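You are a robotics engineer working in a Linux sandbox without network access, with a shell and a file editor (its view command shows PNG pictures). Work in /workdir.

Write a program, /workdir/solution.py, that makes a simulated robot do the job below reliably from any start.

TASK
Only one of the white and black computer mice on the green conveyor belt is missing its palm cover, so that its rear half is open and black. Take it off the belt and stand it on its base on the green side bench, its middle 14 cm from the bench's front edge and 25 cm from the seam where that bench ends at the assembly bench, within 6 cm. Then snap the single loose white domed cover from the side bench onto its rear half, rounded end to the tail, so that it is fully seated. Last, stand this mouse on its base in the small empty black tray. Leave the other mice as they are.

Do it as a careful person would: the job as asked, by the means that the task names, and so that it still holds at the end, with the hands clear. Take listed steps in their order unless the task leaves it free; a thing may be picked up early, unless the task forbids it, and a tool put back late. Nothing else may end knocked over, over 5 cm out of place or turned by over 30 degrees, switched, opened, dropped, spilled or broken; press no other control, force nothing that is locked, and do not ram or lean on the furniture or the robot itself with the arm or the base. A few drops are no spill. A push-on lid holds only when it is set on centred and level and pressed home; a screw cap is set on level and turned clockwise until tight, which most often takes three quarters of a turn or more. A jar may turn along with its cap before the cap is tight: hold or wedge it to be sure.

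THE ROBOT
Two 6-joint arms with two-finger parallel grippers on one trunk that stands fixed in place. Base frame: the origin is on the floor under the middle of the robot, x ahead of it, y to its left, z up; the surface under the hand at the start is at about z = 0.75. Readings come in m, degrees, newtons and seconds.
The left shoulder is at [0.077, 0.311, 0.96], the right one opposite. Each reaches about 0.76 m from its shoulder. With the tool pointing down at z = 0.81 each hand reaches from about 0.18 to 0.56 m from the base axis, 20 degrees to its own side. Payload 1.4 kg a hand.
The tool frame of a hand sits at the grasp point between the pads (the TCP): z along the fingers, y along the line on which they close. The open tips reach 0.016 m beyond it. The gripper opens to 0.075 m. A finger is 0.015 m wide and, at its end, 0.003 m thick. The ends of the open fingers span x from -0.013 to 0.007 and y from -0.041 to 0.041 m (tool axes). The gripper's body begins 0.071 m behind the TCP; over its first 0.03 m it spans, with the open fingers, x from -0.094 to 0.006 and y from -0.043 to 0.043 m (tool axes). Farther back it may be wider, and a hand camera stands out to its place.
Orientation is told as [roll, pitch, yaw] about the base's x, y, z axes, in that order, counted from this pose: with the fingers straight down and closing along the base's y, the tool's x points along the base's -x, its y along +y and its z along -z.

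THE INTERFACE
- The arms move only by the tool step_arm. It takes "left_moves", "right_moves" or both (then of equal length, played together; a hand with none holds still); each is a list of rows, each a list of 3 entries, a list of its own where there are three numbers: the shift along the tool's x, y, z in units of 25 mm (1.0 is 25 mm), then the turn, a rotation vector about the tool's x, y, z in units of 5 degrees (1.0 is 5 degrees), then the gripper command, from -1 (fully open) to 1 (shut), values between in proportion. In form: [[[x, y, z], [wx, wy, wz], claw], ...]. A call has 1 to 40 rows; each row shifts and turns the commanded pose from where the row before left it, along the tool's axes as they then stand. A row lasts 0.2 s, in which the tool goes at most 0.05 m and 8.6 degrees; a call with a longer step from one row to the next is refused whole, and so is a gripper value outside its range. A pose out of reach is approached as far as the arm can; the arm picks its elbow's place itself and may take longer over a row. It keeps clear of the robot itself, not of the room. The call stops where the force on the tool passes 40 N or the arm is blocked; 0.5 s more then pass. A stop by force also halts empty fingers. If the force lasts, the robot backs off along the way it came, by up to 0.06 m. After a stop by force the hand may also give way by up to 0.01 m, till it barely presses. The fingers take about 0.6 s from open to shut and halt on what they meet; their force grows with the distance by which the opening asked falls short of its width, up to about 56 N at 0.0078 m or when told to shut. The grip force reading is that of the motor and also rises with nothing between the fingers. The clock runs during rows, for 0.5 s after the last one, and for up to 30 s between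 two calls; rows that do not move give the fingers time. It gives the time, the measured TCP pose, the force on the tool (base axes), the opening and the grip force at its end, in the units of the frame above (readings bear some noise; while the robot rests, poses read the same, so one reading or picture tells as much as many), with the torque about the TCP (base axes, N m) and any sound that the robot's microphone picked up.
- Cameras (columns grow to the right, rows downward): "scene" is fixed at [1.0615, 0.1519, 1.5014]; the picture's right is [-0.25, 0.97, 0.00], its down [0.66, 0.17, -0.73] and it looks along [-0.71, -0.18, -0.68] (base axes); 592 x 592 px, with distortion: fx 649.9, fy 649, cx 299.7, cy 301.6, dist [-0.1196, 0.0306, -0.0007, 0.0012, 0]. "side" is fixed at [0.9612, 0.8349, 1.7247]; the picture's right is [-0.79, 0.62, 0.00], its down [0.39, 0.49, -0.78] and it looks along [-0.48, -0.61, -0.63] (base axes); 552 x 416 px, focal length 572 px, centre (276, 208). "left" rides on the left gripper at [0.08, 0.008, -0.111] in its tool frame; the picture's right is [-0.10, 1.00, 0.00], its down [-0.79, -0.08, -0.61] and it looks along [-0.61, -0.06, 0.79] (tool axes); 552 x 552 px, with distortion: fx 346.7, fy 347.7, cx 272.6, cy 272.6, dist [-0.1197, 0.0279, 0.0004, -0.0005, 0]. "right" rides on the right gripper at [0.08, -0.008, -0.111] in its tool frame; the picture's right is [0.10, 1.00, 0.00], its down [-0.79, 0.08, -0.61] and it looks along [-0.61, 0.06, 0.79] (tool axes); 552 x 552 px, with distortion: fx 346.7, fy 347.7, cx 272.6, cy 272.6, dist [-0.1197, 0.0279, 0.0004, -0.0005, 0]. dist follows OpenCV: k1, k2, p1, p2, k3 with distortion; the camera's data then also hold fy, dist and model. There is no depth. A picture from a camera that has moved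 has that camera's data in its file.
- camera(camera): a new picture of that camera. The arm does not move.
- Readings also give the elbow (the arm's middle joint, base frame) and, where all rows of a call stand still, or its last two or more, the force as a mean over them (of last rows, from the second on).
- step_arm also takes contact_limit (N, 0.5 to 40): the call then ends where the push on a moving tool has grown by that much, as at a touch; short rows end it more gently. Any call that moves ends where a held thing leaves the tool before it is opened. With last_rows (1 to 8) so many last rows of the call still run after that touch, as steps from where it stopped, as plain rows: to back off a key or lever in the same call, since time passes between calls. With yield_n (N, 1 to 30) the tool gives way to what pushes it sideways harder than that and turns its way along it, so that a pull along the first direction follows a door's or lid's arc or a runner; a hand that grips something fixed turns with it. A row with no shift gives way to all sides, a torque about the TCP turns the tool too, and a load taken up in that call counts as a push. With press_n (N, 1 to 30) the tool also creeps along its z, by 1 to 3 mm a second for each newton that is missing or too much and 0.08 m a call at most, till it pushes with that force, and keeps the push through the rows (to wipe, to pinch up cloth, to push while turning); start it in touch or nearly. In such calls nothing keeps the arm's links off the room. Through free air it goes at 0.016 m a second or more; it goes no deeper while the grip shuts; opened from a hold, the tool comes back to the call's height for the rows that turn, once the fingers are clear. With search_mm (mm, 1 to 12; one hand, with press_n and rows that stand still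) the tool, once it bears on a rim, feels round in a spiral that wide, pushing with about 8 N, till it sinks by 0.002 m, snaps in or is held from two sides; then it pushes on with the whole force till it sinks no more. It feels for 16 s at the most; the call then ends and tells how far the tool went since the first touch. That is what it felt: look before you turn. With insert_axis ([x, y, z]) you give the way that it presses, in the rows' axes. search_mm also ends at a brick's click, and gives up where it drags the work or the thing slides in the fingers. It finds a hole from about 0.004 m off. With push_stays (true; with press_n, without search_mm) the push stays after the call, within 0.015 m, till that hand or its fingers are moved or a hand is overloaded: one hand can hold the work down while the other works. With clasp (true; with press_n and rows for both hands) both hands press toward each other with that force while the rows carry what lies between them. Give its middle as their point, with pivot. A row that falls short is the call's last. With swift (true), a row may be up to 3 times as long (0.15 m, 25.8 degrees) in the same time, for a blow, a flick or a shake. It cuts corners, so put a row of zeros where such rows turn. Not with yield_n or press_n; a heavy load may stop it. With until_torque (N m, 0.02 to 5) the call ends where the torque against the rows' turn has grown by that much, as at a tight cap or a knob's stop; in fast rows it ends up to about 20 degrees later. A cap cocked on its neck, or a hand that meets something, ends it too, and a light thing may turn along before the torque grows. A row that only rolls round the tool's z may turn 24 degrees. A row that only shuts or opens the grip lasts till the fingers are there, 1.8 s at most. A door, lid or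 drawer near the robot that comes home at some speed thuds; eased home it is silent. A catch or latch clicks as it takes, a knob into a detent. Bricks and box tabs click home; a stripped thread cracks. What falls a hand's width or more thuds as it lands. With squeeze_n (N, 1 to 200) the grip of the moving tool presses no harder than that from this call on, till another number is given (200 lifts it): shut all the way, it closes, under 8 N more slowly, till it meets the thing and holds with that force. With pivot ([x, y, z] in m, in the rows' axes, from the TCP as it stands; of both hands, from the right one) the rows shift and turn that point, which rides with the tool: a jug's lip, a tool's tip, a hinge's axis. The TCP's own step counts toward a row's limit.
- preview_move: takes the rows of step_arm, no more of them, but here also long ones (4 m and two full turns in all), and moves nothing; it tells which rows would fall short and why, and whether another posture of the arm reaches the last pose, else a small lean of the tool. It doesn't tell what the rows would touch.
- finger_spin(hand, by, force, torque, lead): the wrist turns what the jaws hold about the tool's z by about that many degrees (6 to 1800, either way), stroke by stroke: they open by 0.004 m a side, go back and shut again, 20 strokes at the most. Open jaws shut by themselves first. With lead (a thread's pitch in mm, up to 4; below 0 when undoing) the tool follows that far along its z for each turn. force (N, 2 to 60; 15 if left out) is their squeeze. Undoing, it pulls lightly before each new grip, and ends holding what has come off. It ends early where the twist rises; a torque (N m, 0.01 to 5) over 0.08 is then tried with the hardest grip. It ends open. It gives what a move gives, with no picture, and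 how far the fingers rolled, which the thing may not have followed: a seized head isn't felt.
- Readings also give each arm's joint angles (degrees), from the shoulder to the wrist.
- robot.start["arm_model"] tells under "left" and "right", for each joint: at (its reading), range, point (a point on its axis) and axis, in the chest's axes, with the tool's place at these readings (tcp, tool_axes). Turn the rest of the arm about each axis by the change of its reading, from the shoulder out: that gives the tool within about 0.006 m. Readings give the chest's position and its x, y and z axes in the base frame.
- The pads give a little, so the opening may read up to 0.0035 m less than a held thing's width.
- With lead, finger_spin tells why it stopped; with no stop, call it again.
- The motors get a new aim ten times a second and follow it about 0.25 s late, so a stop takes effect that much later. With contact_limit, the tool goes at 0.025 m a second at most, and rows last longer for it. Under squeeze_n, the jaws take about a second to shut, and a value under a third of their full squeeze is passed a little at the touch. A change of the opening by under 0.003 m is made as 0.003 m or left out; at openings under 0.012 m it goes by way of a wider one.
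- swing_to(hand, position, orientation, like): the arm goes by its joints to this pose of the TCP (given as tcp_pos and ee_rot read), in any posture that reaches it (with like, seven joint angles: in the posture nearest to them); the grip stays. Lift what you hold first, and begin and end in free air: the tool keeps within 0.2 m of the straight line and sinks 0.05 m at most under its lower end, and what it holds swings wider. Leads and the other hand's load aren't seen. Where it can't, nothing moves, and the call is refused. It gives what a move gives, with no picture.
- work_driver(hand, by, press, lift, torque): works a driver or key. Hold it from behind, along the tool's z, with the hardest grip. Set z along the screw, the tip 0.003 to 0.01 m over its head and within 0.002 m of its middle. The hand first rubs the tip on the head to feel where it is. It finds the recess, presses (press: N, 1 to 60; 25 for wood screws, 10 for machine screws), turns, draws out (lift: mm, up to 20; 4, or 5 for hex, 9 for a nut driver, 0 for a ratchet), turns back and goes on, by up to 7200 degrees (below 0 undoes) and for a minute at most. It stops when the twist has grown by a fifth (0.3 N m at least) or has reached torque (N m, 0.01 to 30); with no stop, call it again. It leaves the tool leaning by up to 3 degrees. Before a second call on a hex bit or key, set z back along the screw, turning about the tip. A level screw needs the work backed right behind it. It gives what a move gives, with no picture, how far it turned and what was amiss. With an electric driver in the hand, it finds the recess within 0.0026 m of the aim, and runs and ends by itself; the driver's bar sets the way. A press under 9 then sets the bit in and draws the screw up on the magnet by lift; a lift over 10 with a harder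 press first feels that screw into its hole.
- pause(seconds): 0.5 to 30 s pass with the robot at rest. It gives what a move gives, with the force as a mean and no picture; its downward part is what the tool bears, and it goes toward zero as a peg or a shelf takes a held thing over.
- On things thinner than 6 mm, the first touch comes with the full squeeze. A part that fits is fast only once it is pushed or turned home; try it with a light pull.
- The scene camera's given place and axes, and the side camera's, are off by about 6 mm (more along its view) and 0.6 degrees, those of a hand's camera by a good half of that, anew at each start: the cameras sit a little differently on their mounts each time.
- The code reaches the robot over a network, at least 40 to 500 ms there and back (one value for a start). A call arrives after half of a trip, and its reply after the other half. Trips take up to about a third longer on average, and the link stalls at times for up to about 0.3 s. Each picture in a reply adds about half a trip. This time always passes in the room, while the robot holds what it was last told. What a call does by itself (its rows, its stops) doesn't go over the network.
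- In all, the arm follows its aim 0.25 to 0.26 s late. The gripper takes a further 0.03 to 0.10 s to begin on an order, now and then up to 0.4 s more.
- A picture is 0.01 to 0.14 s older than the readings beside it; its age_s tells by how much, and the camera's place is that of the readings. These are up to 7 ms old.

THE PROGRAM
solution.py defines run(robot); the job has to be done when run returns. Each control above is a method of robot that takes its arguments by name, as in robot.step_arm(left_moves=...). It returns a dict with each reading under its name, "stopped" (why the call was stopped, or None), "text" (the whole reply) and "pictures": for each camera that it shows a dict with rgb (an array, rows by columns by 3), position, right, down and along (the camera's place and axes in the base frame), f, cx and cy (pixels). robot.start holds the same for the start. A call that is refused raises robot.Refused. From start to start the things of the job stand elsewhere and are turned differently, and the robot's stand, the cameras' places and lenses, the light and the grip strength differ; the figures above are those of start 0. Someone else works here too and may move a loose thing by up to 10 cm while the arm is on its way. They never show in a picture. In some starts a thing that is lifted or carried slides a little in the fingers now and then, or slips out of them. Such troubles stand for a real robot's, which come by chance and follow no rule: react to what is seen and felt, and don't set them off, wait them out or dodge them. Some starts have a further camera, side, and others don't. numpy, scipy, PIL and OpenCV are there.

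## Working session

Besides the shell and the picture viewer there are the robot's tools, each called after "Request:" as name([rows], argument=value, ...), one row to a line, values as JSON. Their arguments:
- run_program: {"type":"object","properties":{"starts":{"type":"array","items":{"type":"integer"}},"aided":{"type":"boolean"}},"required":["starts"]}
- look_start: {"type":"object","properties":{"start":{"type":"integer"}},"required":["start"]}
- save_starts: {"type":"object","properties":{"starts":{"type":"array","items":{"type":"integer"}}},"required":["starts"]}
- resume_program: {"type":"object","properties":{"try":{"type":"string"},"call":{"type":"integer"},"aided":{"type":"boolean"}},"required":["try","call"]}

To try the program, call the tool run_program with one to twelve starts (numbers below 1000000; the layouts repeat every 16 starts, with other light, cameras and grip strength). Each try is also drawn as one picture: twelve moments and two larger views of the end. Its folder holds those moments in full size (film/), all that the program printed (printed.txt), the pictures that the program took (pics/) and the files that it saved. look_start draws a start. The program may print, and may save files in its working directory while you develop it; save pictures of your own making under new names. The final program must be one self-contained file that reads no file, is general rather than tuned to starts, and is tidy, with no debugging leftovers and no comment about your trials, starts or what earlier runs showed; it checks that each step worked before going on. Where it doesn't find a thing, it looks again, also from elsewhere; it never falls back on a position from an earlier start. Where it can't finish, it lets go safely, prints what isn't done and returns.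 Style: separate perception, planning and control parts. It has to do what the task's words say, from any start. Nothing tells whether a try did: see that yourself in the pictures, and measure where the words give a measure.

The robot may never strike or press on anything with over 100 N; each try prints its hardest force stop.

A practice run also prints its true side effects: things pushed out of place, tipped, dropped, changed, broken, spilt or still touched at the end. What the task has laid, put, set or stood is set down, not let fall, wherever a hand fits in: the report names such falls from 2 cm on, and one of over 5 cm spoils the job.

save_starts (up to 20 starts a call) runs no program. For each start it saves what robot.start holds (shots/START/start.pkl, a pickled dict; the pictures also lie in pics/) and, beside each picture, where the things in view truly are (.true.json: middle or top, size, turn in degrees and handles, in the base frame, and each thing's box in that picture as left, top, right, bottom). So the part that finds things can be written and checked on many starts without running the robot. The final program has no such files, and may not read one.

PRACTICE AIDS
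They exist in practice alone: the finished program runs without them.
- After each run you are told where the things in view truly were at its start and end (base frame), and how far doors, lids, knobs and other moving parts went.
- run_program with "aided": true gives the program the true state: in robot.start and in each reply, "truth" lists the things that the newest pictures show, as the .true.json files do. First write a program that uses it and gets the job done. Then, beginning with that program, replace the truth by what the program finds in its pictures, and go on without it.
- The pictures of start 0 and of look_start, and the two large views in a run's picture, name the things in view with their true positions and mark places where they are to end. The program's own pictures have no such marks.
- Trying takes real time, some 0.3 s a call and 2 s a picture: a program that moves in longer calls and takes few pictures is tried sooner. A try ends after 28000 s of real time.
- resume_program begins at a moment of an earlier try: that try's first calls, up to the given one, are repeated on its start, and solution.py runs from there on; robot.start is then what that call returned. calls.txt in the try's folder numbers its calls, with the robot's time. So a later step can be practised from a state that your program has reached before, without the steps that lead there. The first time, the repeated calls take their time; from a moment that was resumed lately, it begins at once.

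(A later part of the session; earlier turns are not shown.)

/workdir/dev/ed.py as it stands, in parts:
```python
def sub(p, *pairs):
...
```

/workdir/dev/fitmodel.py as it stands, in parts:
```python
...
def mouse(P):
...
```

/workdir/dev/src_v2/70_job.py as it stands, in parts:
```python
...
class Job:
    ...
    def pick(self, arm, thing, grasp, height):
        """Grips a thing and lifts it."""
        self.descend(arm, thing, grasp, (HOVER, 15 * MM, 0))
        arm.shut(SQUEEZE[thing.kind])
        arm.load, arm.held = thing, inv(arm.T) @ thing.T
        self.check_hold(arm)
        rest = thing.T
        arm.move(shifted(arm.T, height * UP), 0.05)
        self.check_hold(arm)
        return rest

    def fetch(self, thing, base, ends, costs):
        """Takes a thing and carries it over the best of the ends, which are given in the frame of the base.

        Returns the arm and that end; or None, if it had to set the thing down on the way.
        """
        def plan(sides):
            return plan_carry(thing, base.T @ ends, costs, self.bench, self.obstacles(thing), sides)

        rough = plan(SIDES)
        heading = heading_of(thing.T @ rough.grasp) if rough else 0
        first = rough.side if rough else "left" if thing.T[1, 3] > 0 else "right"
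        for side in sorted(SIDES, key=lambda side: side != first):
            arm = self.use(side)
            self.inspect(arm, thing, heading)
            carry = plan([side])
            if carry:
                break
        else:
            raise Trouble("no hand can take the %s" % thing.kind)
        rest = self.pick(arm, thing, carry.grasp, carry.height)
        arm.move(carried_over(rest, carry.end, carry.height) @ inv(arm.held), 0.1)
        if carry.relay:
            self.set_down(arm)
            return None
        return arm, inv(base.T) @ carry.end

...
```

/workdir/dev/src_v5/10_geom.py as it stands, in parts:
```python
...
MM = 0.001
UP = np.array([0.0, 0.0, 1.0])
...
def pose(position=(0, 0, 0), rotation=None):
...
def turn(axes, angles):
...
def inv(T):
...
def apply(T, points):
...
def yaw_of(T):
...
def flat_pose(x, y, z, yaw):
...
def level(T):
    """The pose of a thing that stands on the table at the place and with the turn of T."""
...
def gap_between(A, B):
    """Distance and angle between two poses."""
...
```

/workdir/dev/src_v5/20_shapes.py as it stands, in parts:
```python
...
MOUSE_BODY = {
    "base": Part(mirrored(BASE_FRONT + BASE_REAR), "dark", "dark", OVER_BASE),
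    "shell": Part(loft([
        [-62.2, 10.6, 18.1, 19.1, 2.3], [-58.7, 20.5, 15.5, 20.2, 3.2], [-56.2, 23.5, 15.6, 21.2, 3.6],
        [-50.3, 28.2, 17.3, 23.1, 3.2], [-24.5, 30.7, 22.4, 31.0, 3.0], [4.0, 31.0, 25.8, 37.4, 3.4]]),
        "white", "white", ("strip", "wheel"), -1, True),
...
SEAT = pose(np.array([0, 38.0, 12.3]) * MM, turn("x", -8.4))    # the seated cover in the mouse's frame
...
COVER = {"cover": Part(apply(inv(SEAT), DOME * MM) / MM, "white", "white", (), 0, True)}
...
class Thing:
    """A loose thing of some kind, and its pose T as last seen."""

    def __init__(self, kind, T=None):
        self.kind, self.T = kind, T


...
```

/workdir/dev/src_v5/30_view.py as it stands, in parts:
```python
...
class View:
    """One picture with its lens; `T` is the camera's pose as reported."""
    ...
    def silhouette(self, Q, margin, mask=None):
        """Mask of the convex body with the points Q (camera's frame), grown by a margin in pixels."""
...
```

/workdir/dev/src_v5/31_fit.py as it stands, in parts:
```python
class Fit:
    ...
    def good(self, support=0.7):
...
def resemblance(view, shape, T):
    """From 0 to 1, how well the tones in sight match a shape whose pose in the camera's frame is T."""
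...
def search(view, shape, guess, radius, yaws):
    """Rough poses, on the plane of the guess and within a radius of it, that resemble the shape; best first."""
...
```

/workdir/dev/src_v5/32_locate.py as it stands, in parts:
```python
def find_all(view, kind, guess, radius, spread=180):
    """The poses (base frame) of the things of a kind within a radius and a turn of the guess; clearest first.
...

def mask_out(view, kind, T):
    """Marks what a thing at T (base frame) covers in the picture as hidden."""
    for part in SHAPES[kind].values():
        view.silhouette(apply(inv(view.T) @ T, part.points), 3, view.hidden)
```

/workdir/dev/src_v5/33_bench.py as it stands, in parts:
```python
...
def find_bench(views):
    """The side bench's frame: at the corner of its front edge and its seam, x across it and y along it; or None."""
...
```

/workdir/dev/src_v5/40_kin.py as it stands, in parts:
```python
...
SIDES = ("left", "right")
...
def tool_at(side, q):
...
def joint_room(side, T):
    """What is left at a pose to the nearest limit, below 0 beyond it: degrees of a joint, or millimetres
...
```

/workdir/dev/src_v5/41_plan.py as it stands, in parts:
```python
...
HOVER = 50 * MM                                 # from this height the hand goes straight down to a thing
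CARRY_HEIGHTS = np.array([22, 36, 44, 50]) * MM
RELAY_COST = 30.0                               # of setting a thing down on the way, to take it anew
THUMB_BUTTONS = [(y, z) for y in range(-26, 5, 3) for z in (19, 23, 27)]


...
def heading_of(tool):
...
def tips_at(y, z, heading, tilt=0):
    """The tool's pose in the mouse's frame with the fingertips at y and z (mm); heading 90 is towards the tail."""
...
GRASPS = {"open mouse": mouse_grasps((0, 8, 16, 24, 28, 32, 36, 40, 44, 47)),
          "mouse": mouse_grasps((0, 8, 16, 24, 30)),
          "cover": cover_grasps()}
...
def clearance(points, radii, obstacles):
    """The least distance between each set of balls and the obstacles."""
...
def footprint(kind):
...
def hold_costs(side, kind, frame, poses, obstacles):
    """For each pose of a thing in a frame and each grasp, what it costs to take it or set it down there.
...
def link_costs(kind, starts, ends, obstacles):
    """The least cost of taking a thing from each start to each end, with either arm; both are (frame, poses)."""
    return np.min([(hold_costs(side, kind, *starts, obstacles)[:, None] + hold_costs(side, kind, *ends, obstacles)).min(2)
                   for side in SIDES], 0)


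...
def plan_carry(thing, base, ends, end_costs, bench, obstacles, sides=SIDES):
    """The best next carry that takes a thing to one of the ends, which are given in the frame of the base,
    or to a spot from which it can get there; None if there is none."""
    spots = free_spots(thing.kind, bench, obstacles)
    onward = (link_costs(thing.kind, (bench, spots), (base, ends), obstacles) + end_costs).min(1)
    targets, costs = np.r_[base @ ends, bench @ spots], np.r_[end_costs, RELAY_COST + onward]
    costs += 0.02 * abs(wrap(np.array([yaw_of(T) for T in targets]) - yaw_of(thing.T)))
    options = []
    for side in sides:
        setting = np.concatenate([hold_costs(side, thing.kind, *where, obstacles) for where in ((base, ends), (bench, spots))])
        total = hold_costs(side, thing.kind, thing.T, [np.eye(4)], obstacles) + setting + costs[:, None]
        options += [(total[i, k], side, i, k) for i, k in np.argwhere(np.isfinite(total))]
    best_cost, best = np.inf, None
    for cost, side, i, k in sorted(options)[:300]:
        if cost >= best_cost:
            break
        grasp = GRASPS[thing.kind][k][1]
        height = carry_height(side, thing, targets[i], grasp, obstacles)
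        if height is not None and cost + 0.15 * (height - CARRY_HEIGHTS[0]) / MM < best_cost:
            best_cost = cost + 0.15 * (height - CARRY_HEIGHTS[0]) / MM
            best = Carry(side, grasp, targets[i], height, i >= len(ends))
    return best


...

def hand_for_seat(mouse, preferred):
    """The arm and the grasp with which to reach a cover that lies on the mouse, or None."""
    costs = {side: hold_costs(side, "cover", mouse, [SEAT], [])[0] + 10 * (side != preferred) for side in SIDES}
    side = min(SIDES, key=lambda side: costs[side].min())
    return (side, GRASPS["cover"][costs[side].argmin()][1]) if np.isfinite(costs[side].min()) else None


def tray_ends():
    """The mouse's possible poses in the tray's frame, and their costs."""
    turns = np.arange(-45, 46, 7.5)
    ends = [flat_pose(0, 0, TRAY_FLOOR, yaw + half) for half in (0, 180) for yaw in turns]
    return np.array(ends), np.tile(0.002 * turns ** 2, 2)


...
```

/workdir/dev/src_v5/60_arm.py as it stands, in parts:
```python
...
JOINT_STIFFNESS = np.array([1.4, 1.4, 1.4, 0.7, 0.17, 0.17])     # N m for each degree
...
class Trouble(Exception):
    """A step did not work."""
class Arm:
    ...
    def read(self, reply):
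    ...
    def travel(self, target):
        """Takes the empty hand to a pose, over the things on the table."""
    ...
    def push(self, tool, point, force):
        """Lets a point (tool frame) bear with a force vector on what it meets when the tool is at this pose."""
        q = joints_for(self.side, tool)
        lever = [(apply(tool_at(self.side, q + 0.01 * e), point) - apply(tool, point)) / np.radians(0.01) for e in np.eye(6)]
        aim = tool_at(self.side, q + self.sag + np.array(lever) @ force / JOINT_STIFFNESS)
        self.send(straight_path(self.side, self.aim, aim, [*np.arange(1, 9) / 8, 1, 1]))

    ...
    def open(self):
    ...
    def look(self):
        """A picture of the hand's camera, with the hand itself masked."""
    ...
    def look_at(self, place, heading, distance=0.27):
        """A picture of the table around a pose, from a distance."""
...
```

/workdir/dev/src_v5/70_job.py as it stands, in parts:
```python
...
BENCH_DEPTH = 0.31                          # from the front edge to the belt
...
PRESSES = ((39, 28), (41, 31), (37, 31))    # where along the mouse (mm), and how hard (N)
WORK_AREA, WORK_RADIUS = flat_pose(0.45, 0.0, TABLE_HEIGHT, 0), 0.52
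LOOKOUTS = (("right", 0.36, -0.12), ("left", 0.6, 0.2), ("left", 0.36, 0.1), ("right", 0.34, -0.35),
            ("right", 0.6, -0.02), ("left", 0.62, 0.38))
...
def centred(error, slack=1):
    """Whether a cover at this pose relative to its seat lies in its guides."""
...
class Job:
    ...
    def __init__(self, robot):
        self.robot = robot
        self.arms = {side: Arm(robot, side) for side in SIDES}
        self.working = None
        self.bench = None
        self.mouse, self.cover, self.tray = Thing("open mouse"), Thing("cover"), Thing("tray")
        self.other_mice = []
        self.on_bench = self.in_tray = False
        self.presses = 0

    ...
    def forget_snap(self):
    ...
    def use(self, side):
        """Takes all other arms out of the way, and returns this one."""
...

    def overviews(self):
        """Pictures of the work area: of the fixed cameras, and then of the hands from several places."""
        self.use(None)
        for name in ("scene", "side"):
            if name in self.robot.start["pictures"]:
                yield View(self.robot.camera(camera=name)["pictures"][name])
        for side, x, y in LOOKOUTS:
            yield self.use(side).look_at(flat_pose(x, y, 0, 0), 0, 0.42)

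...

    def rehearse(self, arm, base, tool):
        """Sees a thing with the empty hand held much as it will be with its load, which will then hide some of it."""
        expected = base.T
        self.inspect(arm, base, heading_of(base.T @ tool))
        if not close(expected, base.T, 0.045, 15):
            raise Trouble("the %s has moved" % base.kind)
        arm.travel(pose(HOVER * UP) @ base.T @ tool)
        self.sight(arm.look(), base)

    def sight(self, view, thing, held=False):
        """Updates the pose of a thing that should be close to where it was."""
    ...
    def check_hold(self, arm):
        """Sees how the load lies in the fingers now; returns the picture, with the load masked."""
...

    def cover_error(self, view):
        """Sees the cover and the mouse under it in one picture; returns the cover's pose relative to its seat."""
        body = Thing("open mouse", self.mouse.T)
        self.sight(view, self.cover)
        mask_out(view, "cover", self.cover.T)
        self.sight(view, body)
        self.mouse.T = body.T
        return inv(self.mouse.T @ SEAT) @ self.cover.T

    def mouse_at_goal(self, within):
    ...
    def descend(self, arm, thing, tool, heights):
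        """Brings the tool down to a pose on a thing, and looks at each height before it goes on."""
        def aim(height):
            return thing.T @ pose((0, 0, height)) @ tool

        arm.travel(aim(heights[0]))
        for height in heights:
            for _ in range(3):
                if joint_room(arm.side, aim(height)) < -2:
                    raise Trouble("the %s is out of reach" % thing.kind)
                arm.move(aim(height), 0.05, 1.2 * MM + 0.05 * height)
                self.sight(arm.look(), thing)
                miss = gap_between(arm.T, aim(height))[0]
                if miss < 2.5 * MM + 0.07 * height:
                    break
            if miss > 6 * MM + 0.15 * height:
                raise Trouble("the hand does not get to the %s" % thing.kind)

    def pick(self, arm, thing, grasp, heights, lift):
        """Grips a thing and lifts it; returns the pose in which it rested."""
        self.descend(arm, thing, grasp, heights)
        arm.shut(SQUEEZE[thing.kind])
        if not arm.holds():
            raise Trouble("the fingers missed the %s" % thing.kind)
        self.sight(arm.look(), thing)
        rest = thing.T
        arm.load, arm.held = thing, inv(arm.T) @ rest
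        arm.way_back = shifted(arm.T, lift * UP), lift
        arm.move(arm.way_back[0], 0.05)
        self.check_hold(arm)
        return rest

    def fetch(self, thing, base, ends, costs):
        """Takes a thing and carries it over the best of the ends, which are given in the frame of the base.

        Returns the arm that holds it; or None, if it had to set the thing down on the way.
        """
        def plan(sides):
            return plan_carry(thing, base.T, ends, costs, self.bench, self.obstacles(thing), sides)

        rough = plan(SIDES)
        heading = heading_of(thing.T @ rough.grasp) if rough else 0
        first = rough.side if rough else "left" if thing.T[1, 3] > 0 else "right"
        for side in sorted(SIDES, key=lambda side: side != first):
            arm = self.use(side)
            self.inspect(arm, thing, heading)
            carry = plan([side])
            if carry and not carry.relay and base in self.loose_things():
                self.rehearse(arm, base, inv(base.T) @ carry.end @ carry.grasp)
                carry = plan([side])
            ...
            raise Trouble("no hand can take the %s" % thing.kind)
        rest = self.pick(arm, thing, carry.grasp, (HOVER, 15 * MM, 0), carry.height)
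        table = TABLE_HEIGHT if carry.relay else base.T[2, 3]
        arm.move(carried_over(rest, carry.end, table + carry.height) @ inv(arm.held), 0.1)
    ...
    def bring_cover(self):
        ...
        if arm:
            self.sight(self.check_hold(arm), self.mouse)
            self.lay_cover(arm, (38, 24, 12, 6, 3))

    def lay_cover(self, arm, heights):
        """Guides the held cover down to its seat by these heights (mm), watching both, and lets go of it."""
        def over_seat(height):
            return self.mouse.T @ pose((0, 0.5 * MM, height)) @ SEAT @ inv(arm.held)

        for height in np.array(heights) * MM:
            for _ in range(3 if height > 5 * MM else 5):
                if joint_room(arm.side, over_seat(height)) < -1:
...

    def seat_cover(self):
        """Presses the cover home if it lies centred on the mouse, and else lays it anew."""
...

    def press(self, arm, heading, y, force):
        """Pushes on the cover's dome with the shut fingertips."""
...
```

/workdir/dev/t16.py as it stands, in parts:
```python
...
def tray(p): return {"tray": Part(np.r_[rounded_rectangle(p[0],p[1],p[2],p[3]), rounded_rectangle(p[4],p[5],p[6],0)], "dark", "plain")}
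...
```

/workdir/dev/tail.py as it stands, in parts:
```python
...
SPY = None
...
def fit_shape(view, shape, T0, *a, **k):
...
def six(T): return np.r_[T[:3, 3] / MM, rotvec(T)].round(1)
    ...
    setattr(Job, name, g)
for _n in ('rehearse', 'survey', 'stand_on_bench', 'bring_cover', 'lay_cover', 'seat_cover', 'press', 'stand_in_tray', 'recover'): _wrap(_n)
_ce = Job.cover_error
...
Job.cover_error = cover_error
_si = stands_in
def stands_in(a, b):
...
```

```bash
cd /workdir/dev && cat > e1.py <<'EOF'
from ed import sub
sub('32_locate.py',
('''def mask_out(view, kind, T):''',
'''def find_cover_by(view, mouse):
    """The pose (base frame) of a cover that lies on or leans against the rear of a mouse, or None."""
    to_camera = inv(view.T)
    view.silhouette(apply(to_camera @ mouse, MOUSE_BODY["shell"].points), 3, view.hidden)
    places = search(view, COVER, mouse @ pose((0, 0.04, 0.006)), 0.09, np.arange(-180, 180, 20))[:3]
    leans = [(pitch, roll, 0) for pitch in (0, -18) for roll in (-14, 0, 14)] + [(-8, 0, 20), (-8, 0, -20)]
    guesses = [mouse @ SEAT] + [T @ pose(rotation=turn("xyz", lean)) for T in places for lean in leans]
    fits = [fit_shape(view, COVER, to_camera @ T, (12, 12, 15, 10, 10, 8)) for T in guesses]
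    fits = [fit for fit in fits if fit.good(0.85)]
    return view.T @ max(fits, key=lambda fit: fit.support + resemblance(view, COVER, fit.T)).T if fits else None


def mask_out(view, kind, T):'''))
sub('20_shapes.py',
('''    """A loose thing of some kind, and its pose T as last seen."""

    def __init__(self, kind, T=None):
        self.kind, self.T = kind, T
''','''    """A loose thing of some kind, its pose T as last seen, and the carries that have failed to pick it up."""

    def __init__(self, kind, T=None):
        self.kind, self.T, self.failed = kind, T, []
'''))
sub('41_plan.py',
('''RELAY_COST = 30.0                               # of setting a thing down on the way, to take it anew
''','''RELAY_COST = 30.0                               # of setting a thing down on the way, to take it anew
RETRY_COST = 8.0                                # of a grasp, for each time that it has failed
'''),
('''        setting = np.concatenate([hold_costs(side, thing.kind, *where, obstacles) for where in ((base, ends), (bench, spots))])
        total = hold_costs(side, thing.kind, thing.T, [np.eye(4)], obstacles) + setting + costs[:, None]
''','''        failures = [sum(carry.side == side and carry.grasp is grasp for carry in thing.failed)
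                    for _, grasp in GRASPS[thing.kind]]
        taking = hold_costs(side, thing.kind, thing.T, [np.eye(4)], obstacles) + RETRY_COST * np.array(failures)
        setting = [hold_costs(side, thing.kind, *where, obstacles) for where in ((base, ends), (bench, spots))]
        total = taking + np.concatenate(setting) + costs[:, None]
'''),
('''def hand_for_seat(mouse, preferred):
    """The arm and the grasp with which to reach a cover that lies on the mouse, or None."""
    costs = {side: hold_costs(side, "cover", mouse, [SEAT], [])[0] + 10 * (side != preferred) for side in SIDES}
''','''def hand_for_seat(mouse, cover, preferred):
    """The arm and the grasp with which to reach both a cover that lies on the mouse and its seat, or None."""
    costs = {side: hold_costs(side, "cover", mouse, [SEAT, inv(mouse) @ cover], []).mean(0) + 10 * (side != preferred)
             for side in SIDES}
'''),
('''def tray_ends():''','''def hand_over_nose(mouse):
    """The arm whose camera best gets to look over a mouse's nose at its rear."""
    return max(SIDES, key=lambda side: joint_room(side, level(mouse) @ tips_at(0, 100, 90)))


def tray_ends():'''),
('''    return np.min([(hold_costs(side, kind, *starts, obstacles)[:, None] + hold_costs(side, kind, *ends, obstacles)).min(2)
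                   for side in SIDES], 0)
''','''    return np.min([hold_costs(side, kind, *starts, obstacles)[:, None] + hold_costs(side, kind, *ends, obstacles)
                   for side in SIDES], (0, 3))
'''))
sub('60_arm.py',
('''        lever = [(apply(tool_at(self.side, q + 0.01 * e), point) - apply(tool, point)) / np.radians(0.01) for e in np.eye(6)]
        aim = tool_at(self.side, q + self.sag + np.array(lever) @ force / JOINT_STIFFNESS)
''','''        moved = np.array([apply(tool_at(self.side, q + 0.01 * e), point) for e in np.eye(6)])
        torques = (moved - apply(tool, point)) / np.radians(0.01) @ force
        aim = tool_at(self.side, q + self.sag + torques / JOINT_STIFFNESS)
'''))
s=open('src/70_job.py').read()
a=s.index('    def overviews(self):'); b=s.index('    def rehearse(self')
s=s[:a]+'''    def overview(self, source):
        """A picture of the work area from a fixed camera, given by its name, or from a lookout."""
        if source in LOOKOUTS:
            side, x, y = source
            return self.use(side).look_at(flat_pose(x, y, 0, 0), 0, 0.42)
        self.use(None)
        return View(self.robot.camera(camera=source)["pictures"][source])

    def overviews(self):
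        """The pictures of this survey, each taken when it is first needed."""
        fixed = [name for name in ("scene", "side") if name in self.robot.start["pictures"]]
        for k, source in enumerate([*fixed, *LOOKOUTS]):
            if k == len(self.views):
                self.views.append(self.overview(source))
            yield self.views[k]

    def loose_things(self):
        return [self.mouse, self.tray] + [self.cover] * (not self.covered)

    def obstacles(self, thing):
        return [other for other in self.loose_things() + self.other_mice if other is not thing]

    def find(self, view, kind, guess, radius, spread=180):
        """The pose of the job's own thing of this kind, leaving aside what belongs to the other mice; or None."""
        for T in find_all(view, kind, guess, radius, spread):
            across, along, _ = apply(inv(self.bench), T[:3, 3])
            if kind in ("mouse", "mouse front") and across > BENCH_DEPTH + 0.04 and along > -0.02:
                continue
            if (kind == "cover" and along < -0.12) or (kind in ("cover", "tray") and across > BENCH_DEPTH + 0.02):
                continue
            if across > 0 and clearance(T[None, :3, 3], 0, self.other_mice) > 5 * MM:
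                return T
        return None

    def locate(self, *kinds):
        """Searches the overviews for a thing of one of these kinds; returns its kind and its pose."""
        for view in self.overviews():
            for kind in kinds:
                T = self.find(view, kind, WORK_AREA, WORK_RADIUS)
                if T is not None:
                    return kind, T
        raise Trouble("the %s is not in sight" % kinds[0])

    def locate_bench(self):
        views = [View(picture) for picture in self.robot.start["pictures"].values()]
        for view in self.overviews():
            views.append(view)
            bench = find_bench(views)
            if bench is not None:
                return bench
        raise Trouble("the bench's seam is not in sight")

    def survey(self):
        """Finds the bench and the loose things, and sees what still holds of the work so far."""
        self.views = []
        self.bench = self.locate_bench() if self.bench is None else self.bench
        mice = find_all(next(self.overviews()), "mouse", WORK_AREA, WORK_RADIUS)
        on_belt = [Thing("mouse", T) for T in mice if apply(inv(self.bench), T[:3, 3])[0] > BENCH_DEPTH + 0.04]
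        self.other_mice = on_belt or self.other_mice
        _, self.tray.T = self.locate("tray")
        if self.snapped:
            self.mouse.kind, self.mouse.T = self.locate("mouse", "open mouse")
        elif self.on_bench:
            _, self.mouse.T = self.locate("open mouse", "mouse", "mouse front")
            self.examine(hand_over_nose(self.mouse.T))
        else:
            _, self.mouse.T = self.locate("open mouse")
        if not self.covered:
            _, self.cover.T = self.locate("cover")
            self.on_bench = self.on_bench and self.mouse_at_goal(0.045)
            self.forget_snap()

    def inspect(self, arm, thing, heading):
        """Looks at a thing and its neighbours from a little way off, and from elsewhere if that won't do."""
        for aside, distance in ((0, 0.27), (45, 0.33), (-45, 0.33)):
            view = arm.look_at(thing.T, heading + aside, distance)
            T = self.find(view, thing.kind, level(thing.T), 0.045, 15)
            T = self.find(view, thing.kind, level(thing.T), 0.14) if T is None else T
            if T is not None:
                break
        else:
            raise Trouble("the %s is not where it was" % thing.kind)
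        thing.T = T
        for other in self.obstacles(thing):
            if gap_between(other.T, thing.T)[0] < 0.2:
                where = other.kind, level(other.T), 0.045, 15
                other.T = (find_all(view, *where) or find_all(arm.look_at(other.T, heading), *where) or [other.T])[0]

    def examine(self, side):
        """Looks over the mouse's nose to see whether the cover lies on or against its rear, and how."""
        front = Thing("mouse front", self.mouse.T)
        arm = self.use(side)
        self.inspect(arm, front, yaw_of(front.T) + 90)
        view = arm.look_at(front.T @ pose((0, 0.03, 0)), yaw_of(front.T) + 90, 0.24)
        self.sight(view, front)
        whole = find_all(view, "mouse", front.T, 0.02, 0)
        cover = find_cover_by(view, front.T)
        cover = front.T @ SEAT if cover is None and whole else cover
        self.mouse.kind, self.mouse.T = "open mouse", front.T
        if cover is not None and clearance(apply(cover, footprint("cover")), 0, [self.mouse]) < 0:
            self.mouse.kind, self.cover.T = "mouse", cover

'''+s[b:]
open('src/70_job.py','w').write(s)
sub('70_job.py',
('''        self.bench = None
''','''        self.bench, self.views = None, []
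'''),
('''    def cover_error(self, view):
        """Sees the cover and the mouse under it in one picture; returns the cover's pose relative to its seat."""
        body = Thing("open mouse", self.mouse.T)
''','''    def cover_error(self, arm, grasp):
        """Sees the cover and the mouse under it from above; returns the cover's pose relative to its seat."""
        arm.travel(pose(HOVER * UP) @ self.cover.T @ grasp)
        view, body = arm.look(), Thing("open mouse", self.mouse.T)
'''),
('''                if joint_room(arm.side, aim(height)) < -2:''','''                if joint_room(arm.side, aim(heights[-1])) < -2:'''),
('''        rest = self.pick(arm, thing, carry.grasp, (HOVER, 15 * MM, 0), carry.height)
''','''        try:
            rest = self.pick(arm, thing, carry.grasp, carry.height)
        except Trouble:
            thing.failed.append(carry)
            raise
'''),
('''    def pick(self, arm, thing, grasp, heights, lift):''','''    def pick(self, arm, thing, grasp, lift):'''),
('''        self.descend(arm, thing, grasp, heights)
''','''        self.descend(arm, thing, grasp, (HOVER, 15 * MM, 0))
'''),
('''            self.sight(self.check_hold(arm), self.mouse)
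            self.lay_cover(arm, (38, 24, 12, 6, 3))

    def lay_cover(self, arm, heights):
        """Guides the held cover down to its seat by these heights (mm), watching both, and lets go of it."""
''','''            self.lay_cover(arm)

    def lay_cover(self, arm):
        """Guides the held cover down to its seat, watching both, and lets go of it."""
'''),
('''        for height in np.array(heights) * MM:
''','''        self.sight(self.check_hold(arm), self.mouse)
        for height in np.array([38, 24, 12, 6, 3]) * MM:
'''))
s=open('src/70_job.py').read()
a=s.index('    def seat_cover(self):'); b=s.index('    def press(self')
s=s[:a]+'''    def hand_for_cover(self):
        """The arm and the grasp for the cover that lies on the mouse, once that arm has seen it."""
        hand = hand_for_seat(self.mouse.T, self.cover.T, self.working)
        if hand is None:
            raise Trouble("no hand can reach the cover on the mouse")
        if hand[0] != self.working:
            self.examine(hand[0])
        if not self.covered:
            raise Trouble("the cover is not on the mouse")
        return self.arms[hand[0]], hand[1]

    def seat_cover(self):
        """Presses the cover home if it lies centred on the mouse, and else lays it anew."""
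        arm, grasp = self.hand_for_cover()
        if self.presses < len(PRESSES) and centred(self.cover_error(arm, grasp)):
            self.presses += 1
            self.press(arm, heading_of(SEAT @ grasp), *PRESSES[self.presses - 1])
            if not centred(self.cover_error(arm, grasp), 2):
                self.forget_snap()
        else:
            self.presses = 0
            self.examine(arm.side)
            arm, grasp = self.hand_for_cover()
            self.pick(arm, self.cover, grasp, CARRY_HEIGHTS[2])
            self.mouse.kind = "open mouse"
            self.lay_cover(arm)

'''+s[b:]
open('src/70_job.py','w').write(s)
sub('tail.py',('''def cover_error(self, view):
    e = _ce(self, view)''','''def cover_error(self, *a):
    e = _ce(self, *a)'''),
("'rehearse', 'survey',","'examine', 'rehearse', 'survey',"),
("_si = stands_in","""_fcb = find_cover_by
def find_cover_by(view, mouse):
    T = _fcb(view, mouse); print('cover by', SPY.n, None if T is None else six(inv(mouse @ SEAT) @ T)); return T
_si = stands_in"""))
EOF
python e1.py && ./build.sh && grep -n "def inspect" -A22 src/70_job.py
```

```text
1491 ../solution.py
137:    def inspect(self, arm, thing, heading):
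138-        """Looks at a thing and its neighbours from a little way off, and from elsewhere if that won't do."""
139-        for aside, distance in ((0, 0.27), (45, 0.33), (-45, 0.33)):
140-            view = arm.look_at(thing.T, heading + aside, distance)
141-            T = self.find(view, thing.kind, level(thing.T), 0.045, 15)
142-            T = self.find(view, thing.kind, level(thing.T), 0.14) if T is None else T
143-            if T is not None:
144-                break
145-        else:
146-            raise Trouble("the %s is not where it was" % thing.kind)
147-        thing.T = T
148-        for other in self.obstacles(thing):
149-            if gap_between(other.T, thing.T)[0] < 0.2:
150-                where = other.kind, level(other.T), 0.045, 15
151-                other.T = (find_all(view, *where) or find_all(arm.look_at(other.T, heading), *where) or [other.T])[0]
152-
153-    def examine(self, side):
154-        """Looks over the mouse's nose to see whether the cover lies on or against its rear, and how."""
155-        front = Thing("mouse front", self.mouse.T)
156-        arm = self.use(side)
157-        self.inspect(arm, front, yaw_of(front.T) + 90)
158-        view = arm.look_at(front.T @ pose((0, 0.03, 0)), yaw_of(front.T) + 90, 0.24)
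159-        self.sight(view, front)
```

```bash
cd /workdir/dev && cat > e2.py <<'EOF'
s=open('src/70_job.py').read()
a=s.index('    def inspect(self'); b=s.index('        for other in self.obstacles(thing):')
s=s[:a]+'''    def spot(self, arm, thing, heading):
        """Finds a thing from a little way off, and from elsewhere if that won't do; returns the picture."""
        for aside, distance in ((0, 0.27), (45, 0.33), (-45, 0.33)):
            view = arm.look_at(thing.T, heading + aside, distance)
            for radius, spread in ((0.045, 15), (0.14, 180)):
                T = self.find(view, thing.kind, level(thing.T), radius, spread)
                if T is not None:
                    thing.T = T
                    return view
        raise Trouble("the %s is not where it was" % thing.kind)

    def inspect(self, arm, thing, heading):
        """Sees with this arm where a thing and its neighbours are."""
        view = self.spot(arm, thing, heading)
'''+s[b:]
s=s.replace('''        arm = self.use(side)
        self.inspect(arm, front, yaw_of(front.T) + 90)
        view = arm.look_at(front.T @ pose((0, 0.03, 0)), yaw_of(front.T) + 90, 0.24)
        self.sight(view, front)
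''','''        view = self.spot(self.use(side), front, yaw_of(front.T) + 90)
''')
open('src/70_job.py','w').write(s)
EOF
python e2.py; export OMP_NUM_THREADS=1 OPENBLAS_NUM_THREADS=1; python t8.py | cut -c1-200; cat > faults.py <<'EOF'
FAULTS = {2: ('drop', 'cover', .7), 4: ('drop', 'cover', .9), 6: ('drop', 'cover', .75), 8: ('drop', 'cover', .6), 10: ('lay', 24), 11: ('lay', 12), 12: ('lay', 38), 13: ('drop', 'cover', 1.0)}
EOF
./build.sh tail.py fault.py faults.py
```

```text
0 l y23 h-89 t16 h154->150 z22 | r y24 h89 t0 h0->150 z50 | r y20 h89 t0 h150->110 z36 2.1
1 l y20 h89 t8 h-63->-37 z22 | l y24 h89 t8 h0->-37 z50 | r y20 h89 t0 h-37->-72 z36 2.3
2 l y20 h-89 t24 h-150->-135 z22 | l y24 h89 t0 h0->-135 z50 | r y28 h-89 t8 h-135->-95 z36 2.1
3 l y29 h89 t32 h-60->-45 z22 | l y24 h89 t0 h0->-45 z50 | r y20 h89 t0 h-45->41 z36 1.7
4 l y25 h89 t24 h16->-45 z22 | l y24 h89 t0 h0->-45 z50 | r y20 h89 t0 h-45->45 z36 1.9
5 l y-38 h89 t32 h-65->-82 z22 | l y24 h89 t0 h0->-82 z50 | r y35 h-89 t0 h-82->-93 z36 1.8
6 l y20 h-89 t36 h167->-127 z22 | l y24 h89 t0 h0->-127 z50 | r y23 h-89 t16 h-127->-174 z36 1.7
7 l y20 h-89 t24 h-171->150 z22 | r y24 h89 t0 h0->150 z50 | r y35 h-89 t0 h150->144 z36 1.8
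8 l y-36 h89 t36 h-26->-90 z22 | l y24 h89 t0 h0->-90 z50 | r y35 h-89 t0 h-90->-93 z36 2.1
9 l y29 h89 t32 h8->7 z22 | l y24 h89 t0 h0->7 z50 | r y25 h89 t24 h7->64 z36 2.0
10 l y-38 h89 t32 h-3->30 z22 | l y24 h89 t0 h0->30 z50 | l y28 h89 t30 h30->-62 z36 1.8
11 l y25 h89 t24 h-9->-45 z22 | l y24 h89 t0 h0->-45 z50 | r y20 h89 t0 h-45->-46 z36 1.5
12 l y27 h89 t28 h0->59 z22 | l y24 h89 t8 h0->59 z50 | l y28 h-89 t8 h59->73 z36 1.7
13 l y-38 h89 t32 h-35->-82 z22 | l y24 h89 t0 h0->-82 z50 | r y35 h-89 t0 h-82->-172 z36 2.1
14 l y-35 h89 t40 h-29->-90 z22 | l y24 h89 t0 h0->-90 z50 | r y35 h-89 t0 h-90->-162 z36 2.2
15 l y34 h89 t40 h-40->-82 z22 | l y24 h89 t0 h0->-82 z50 | r y28 h-89 t8 h-82->-142 z36 2.1
1639 ../solution.py
```

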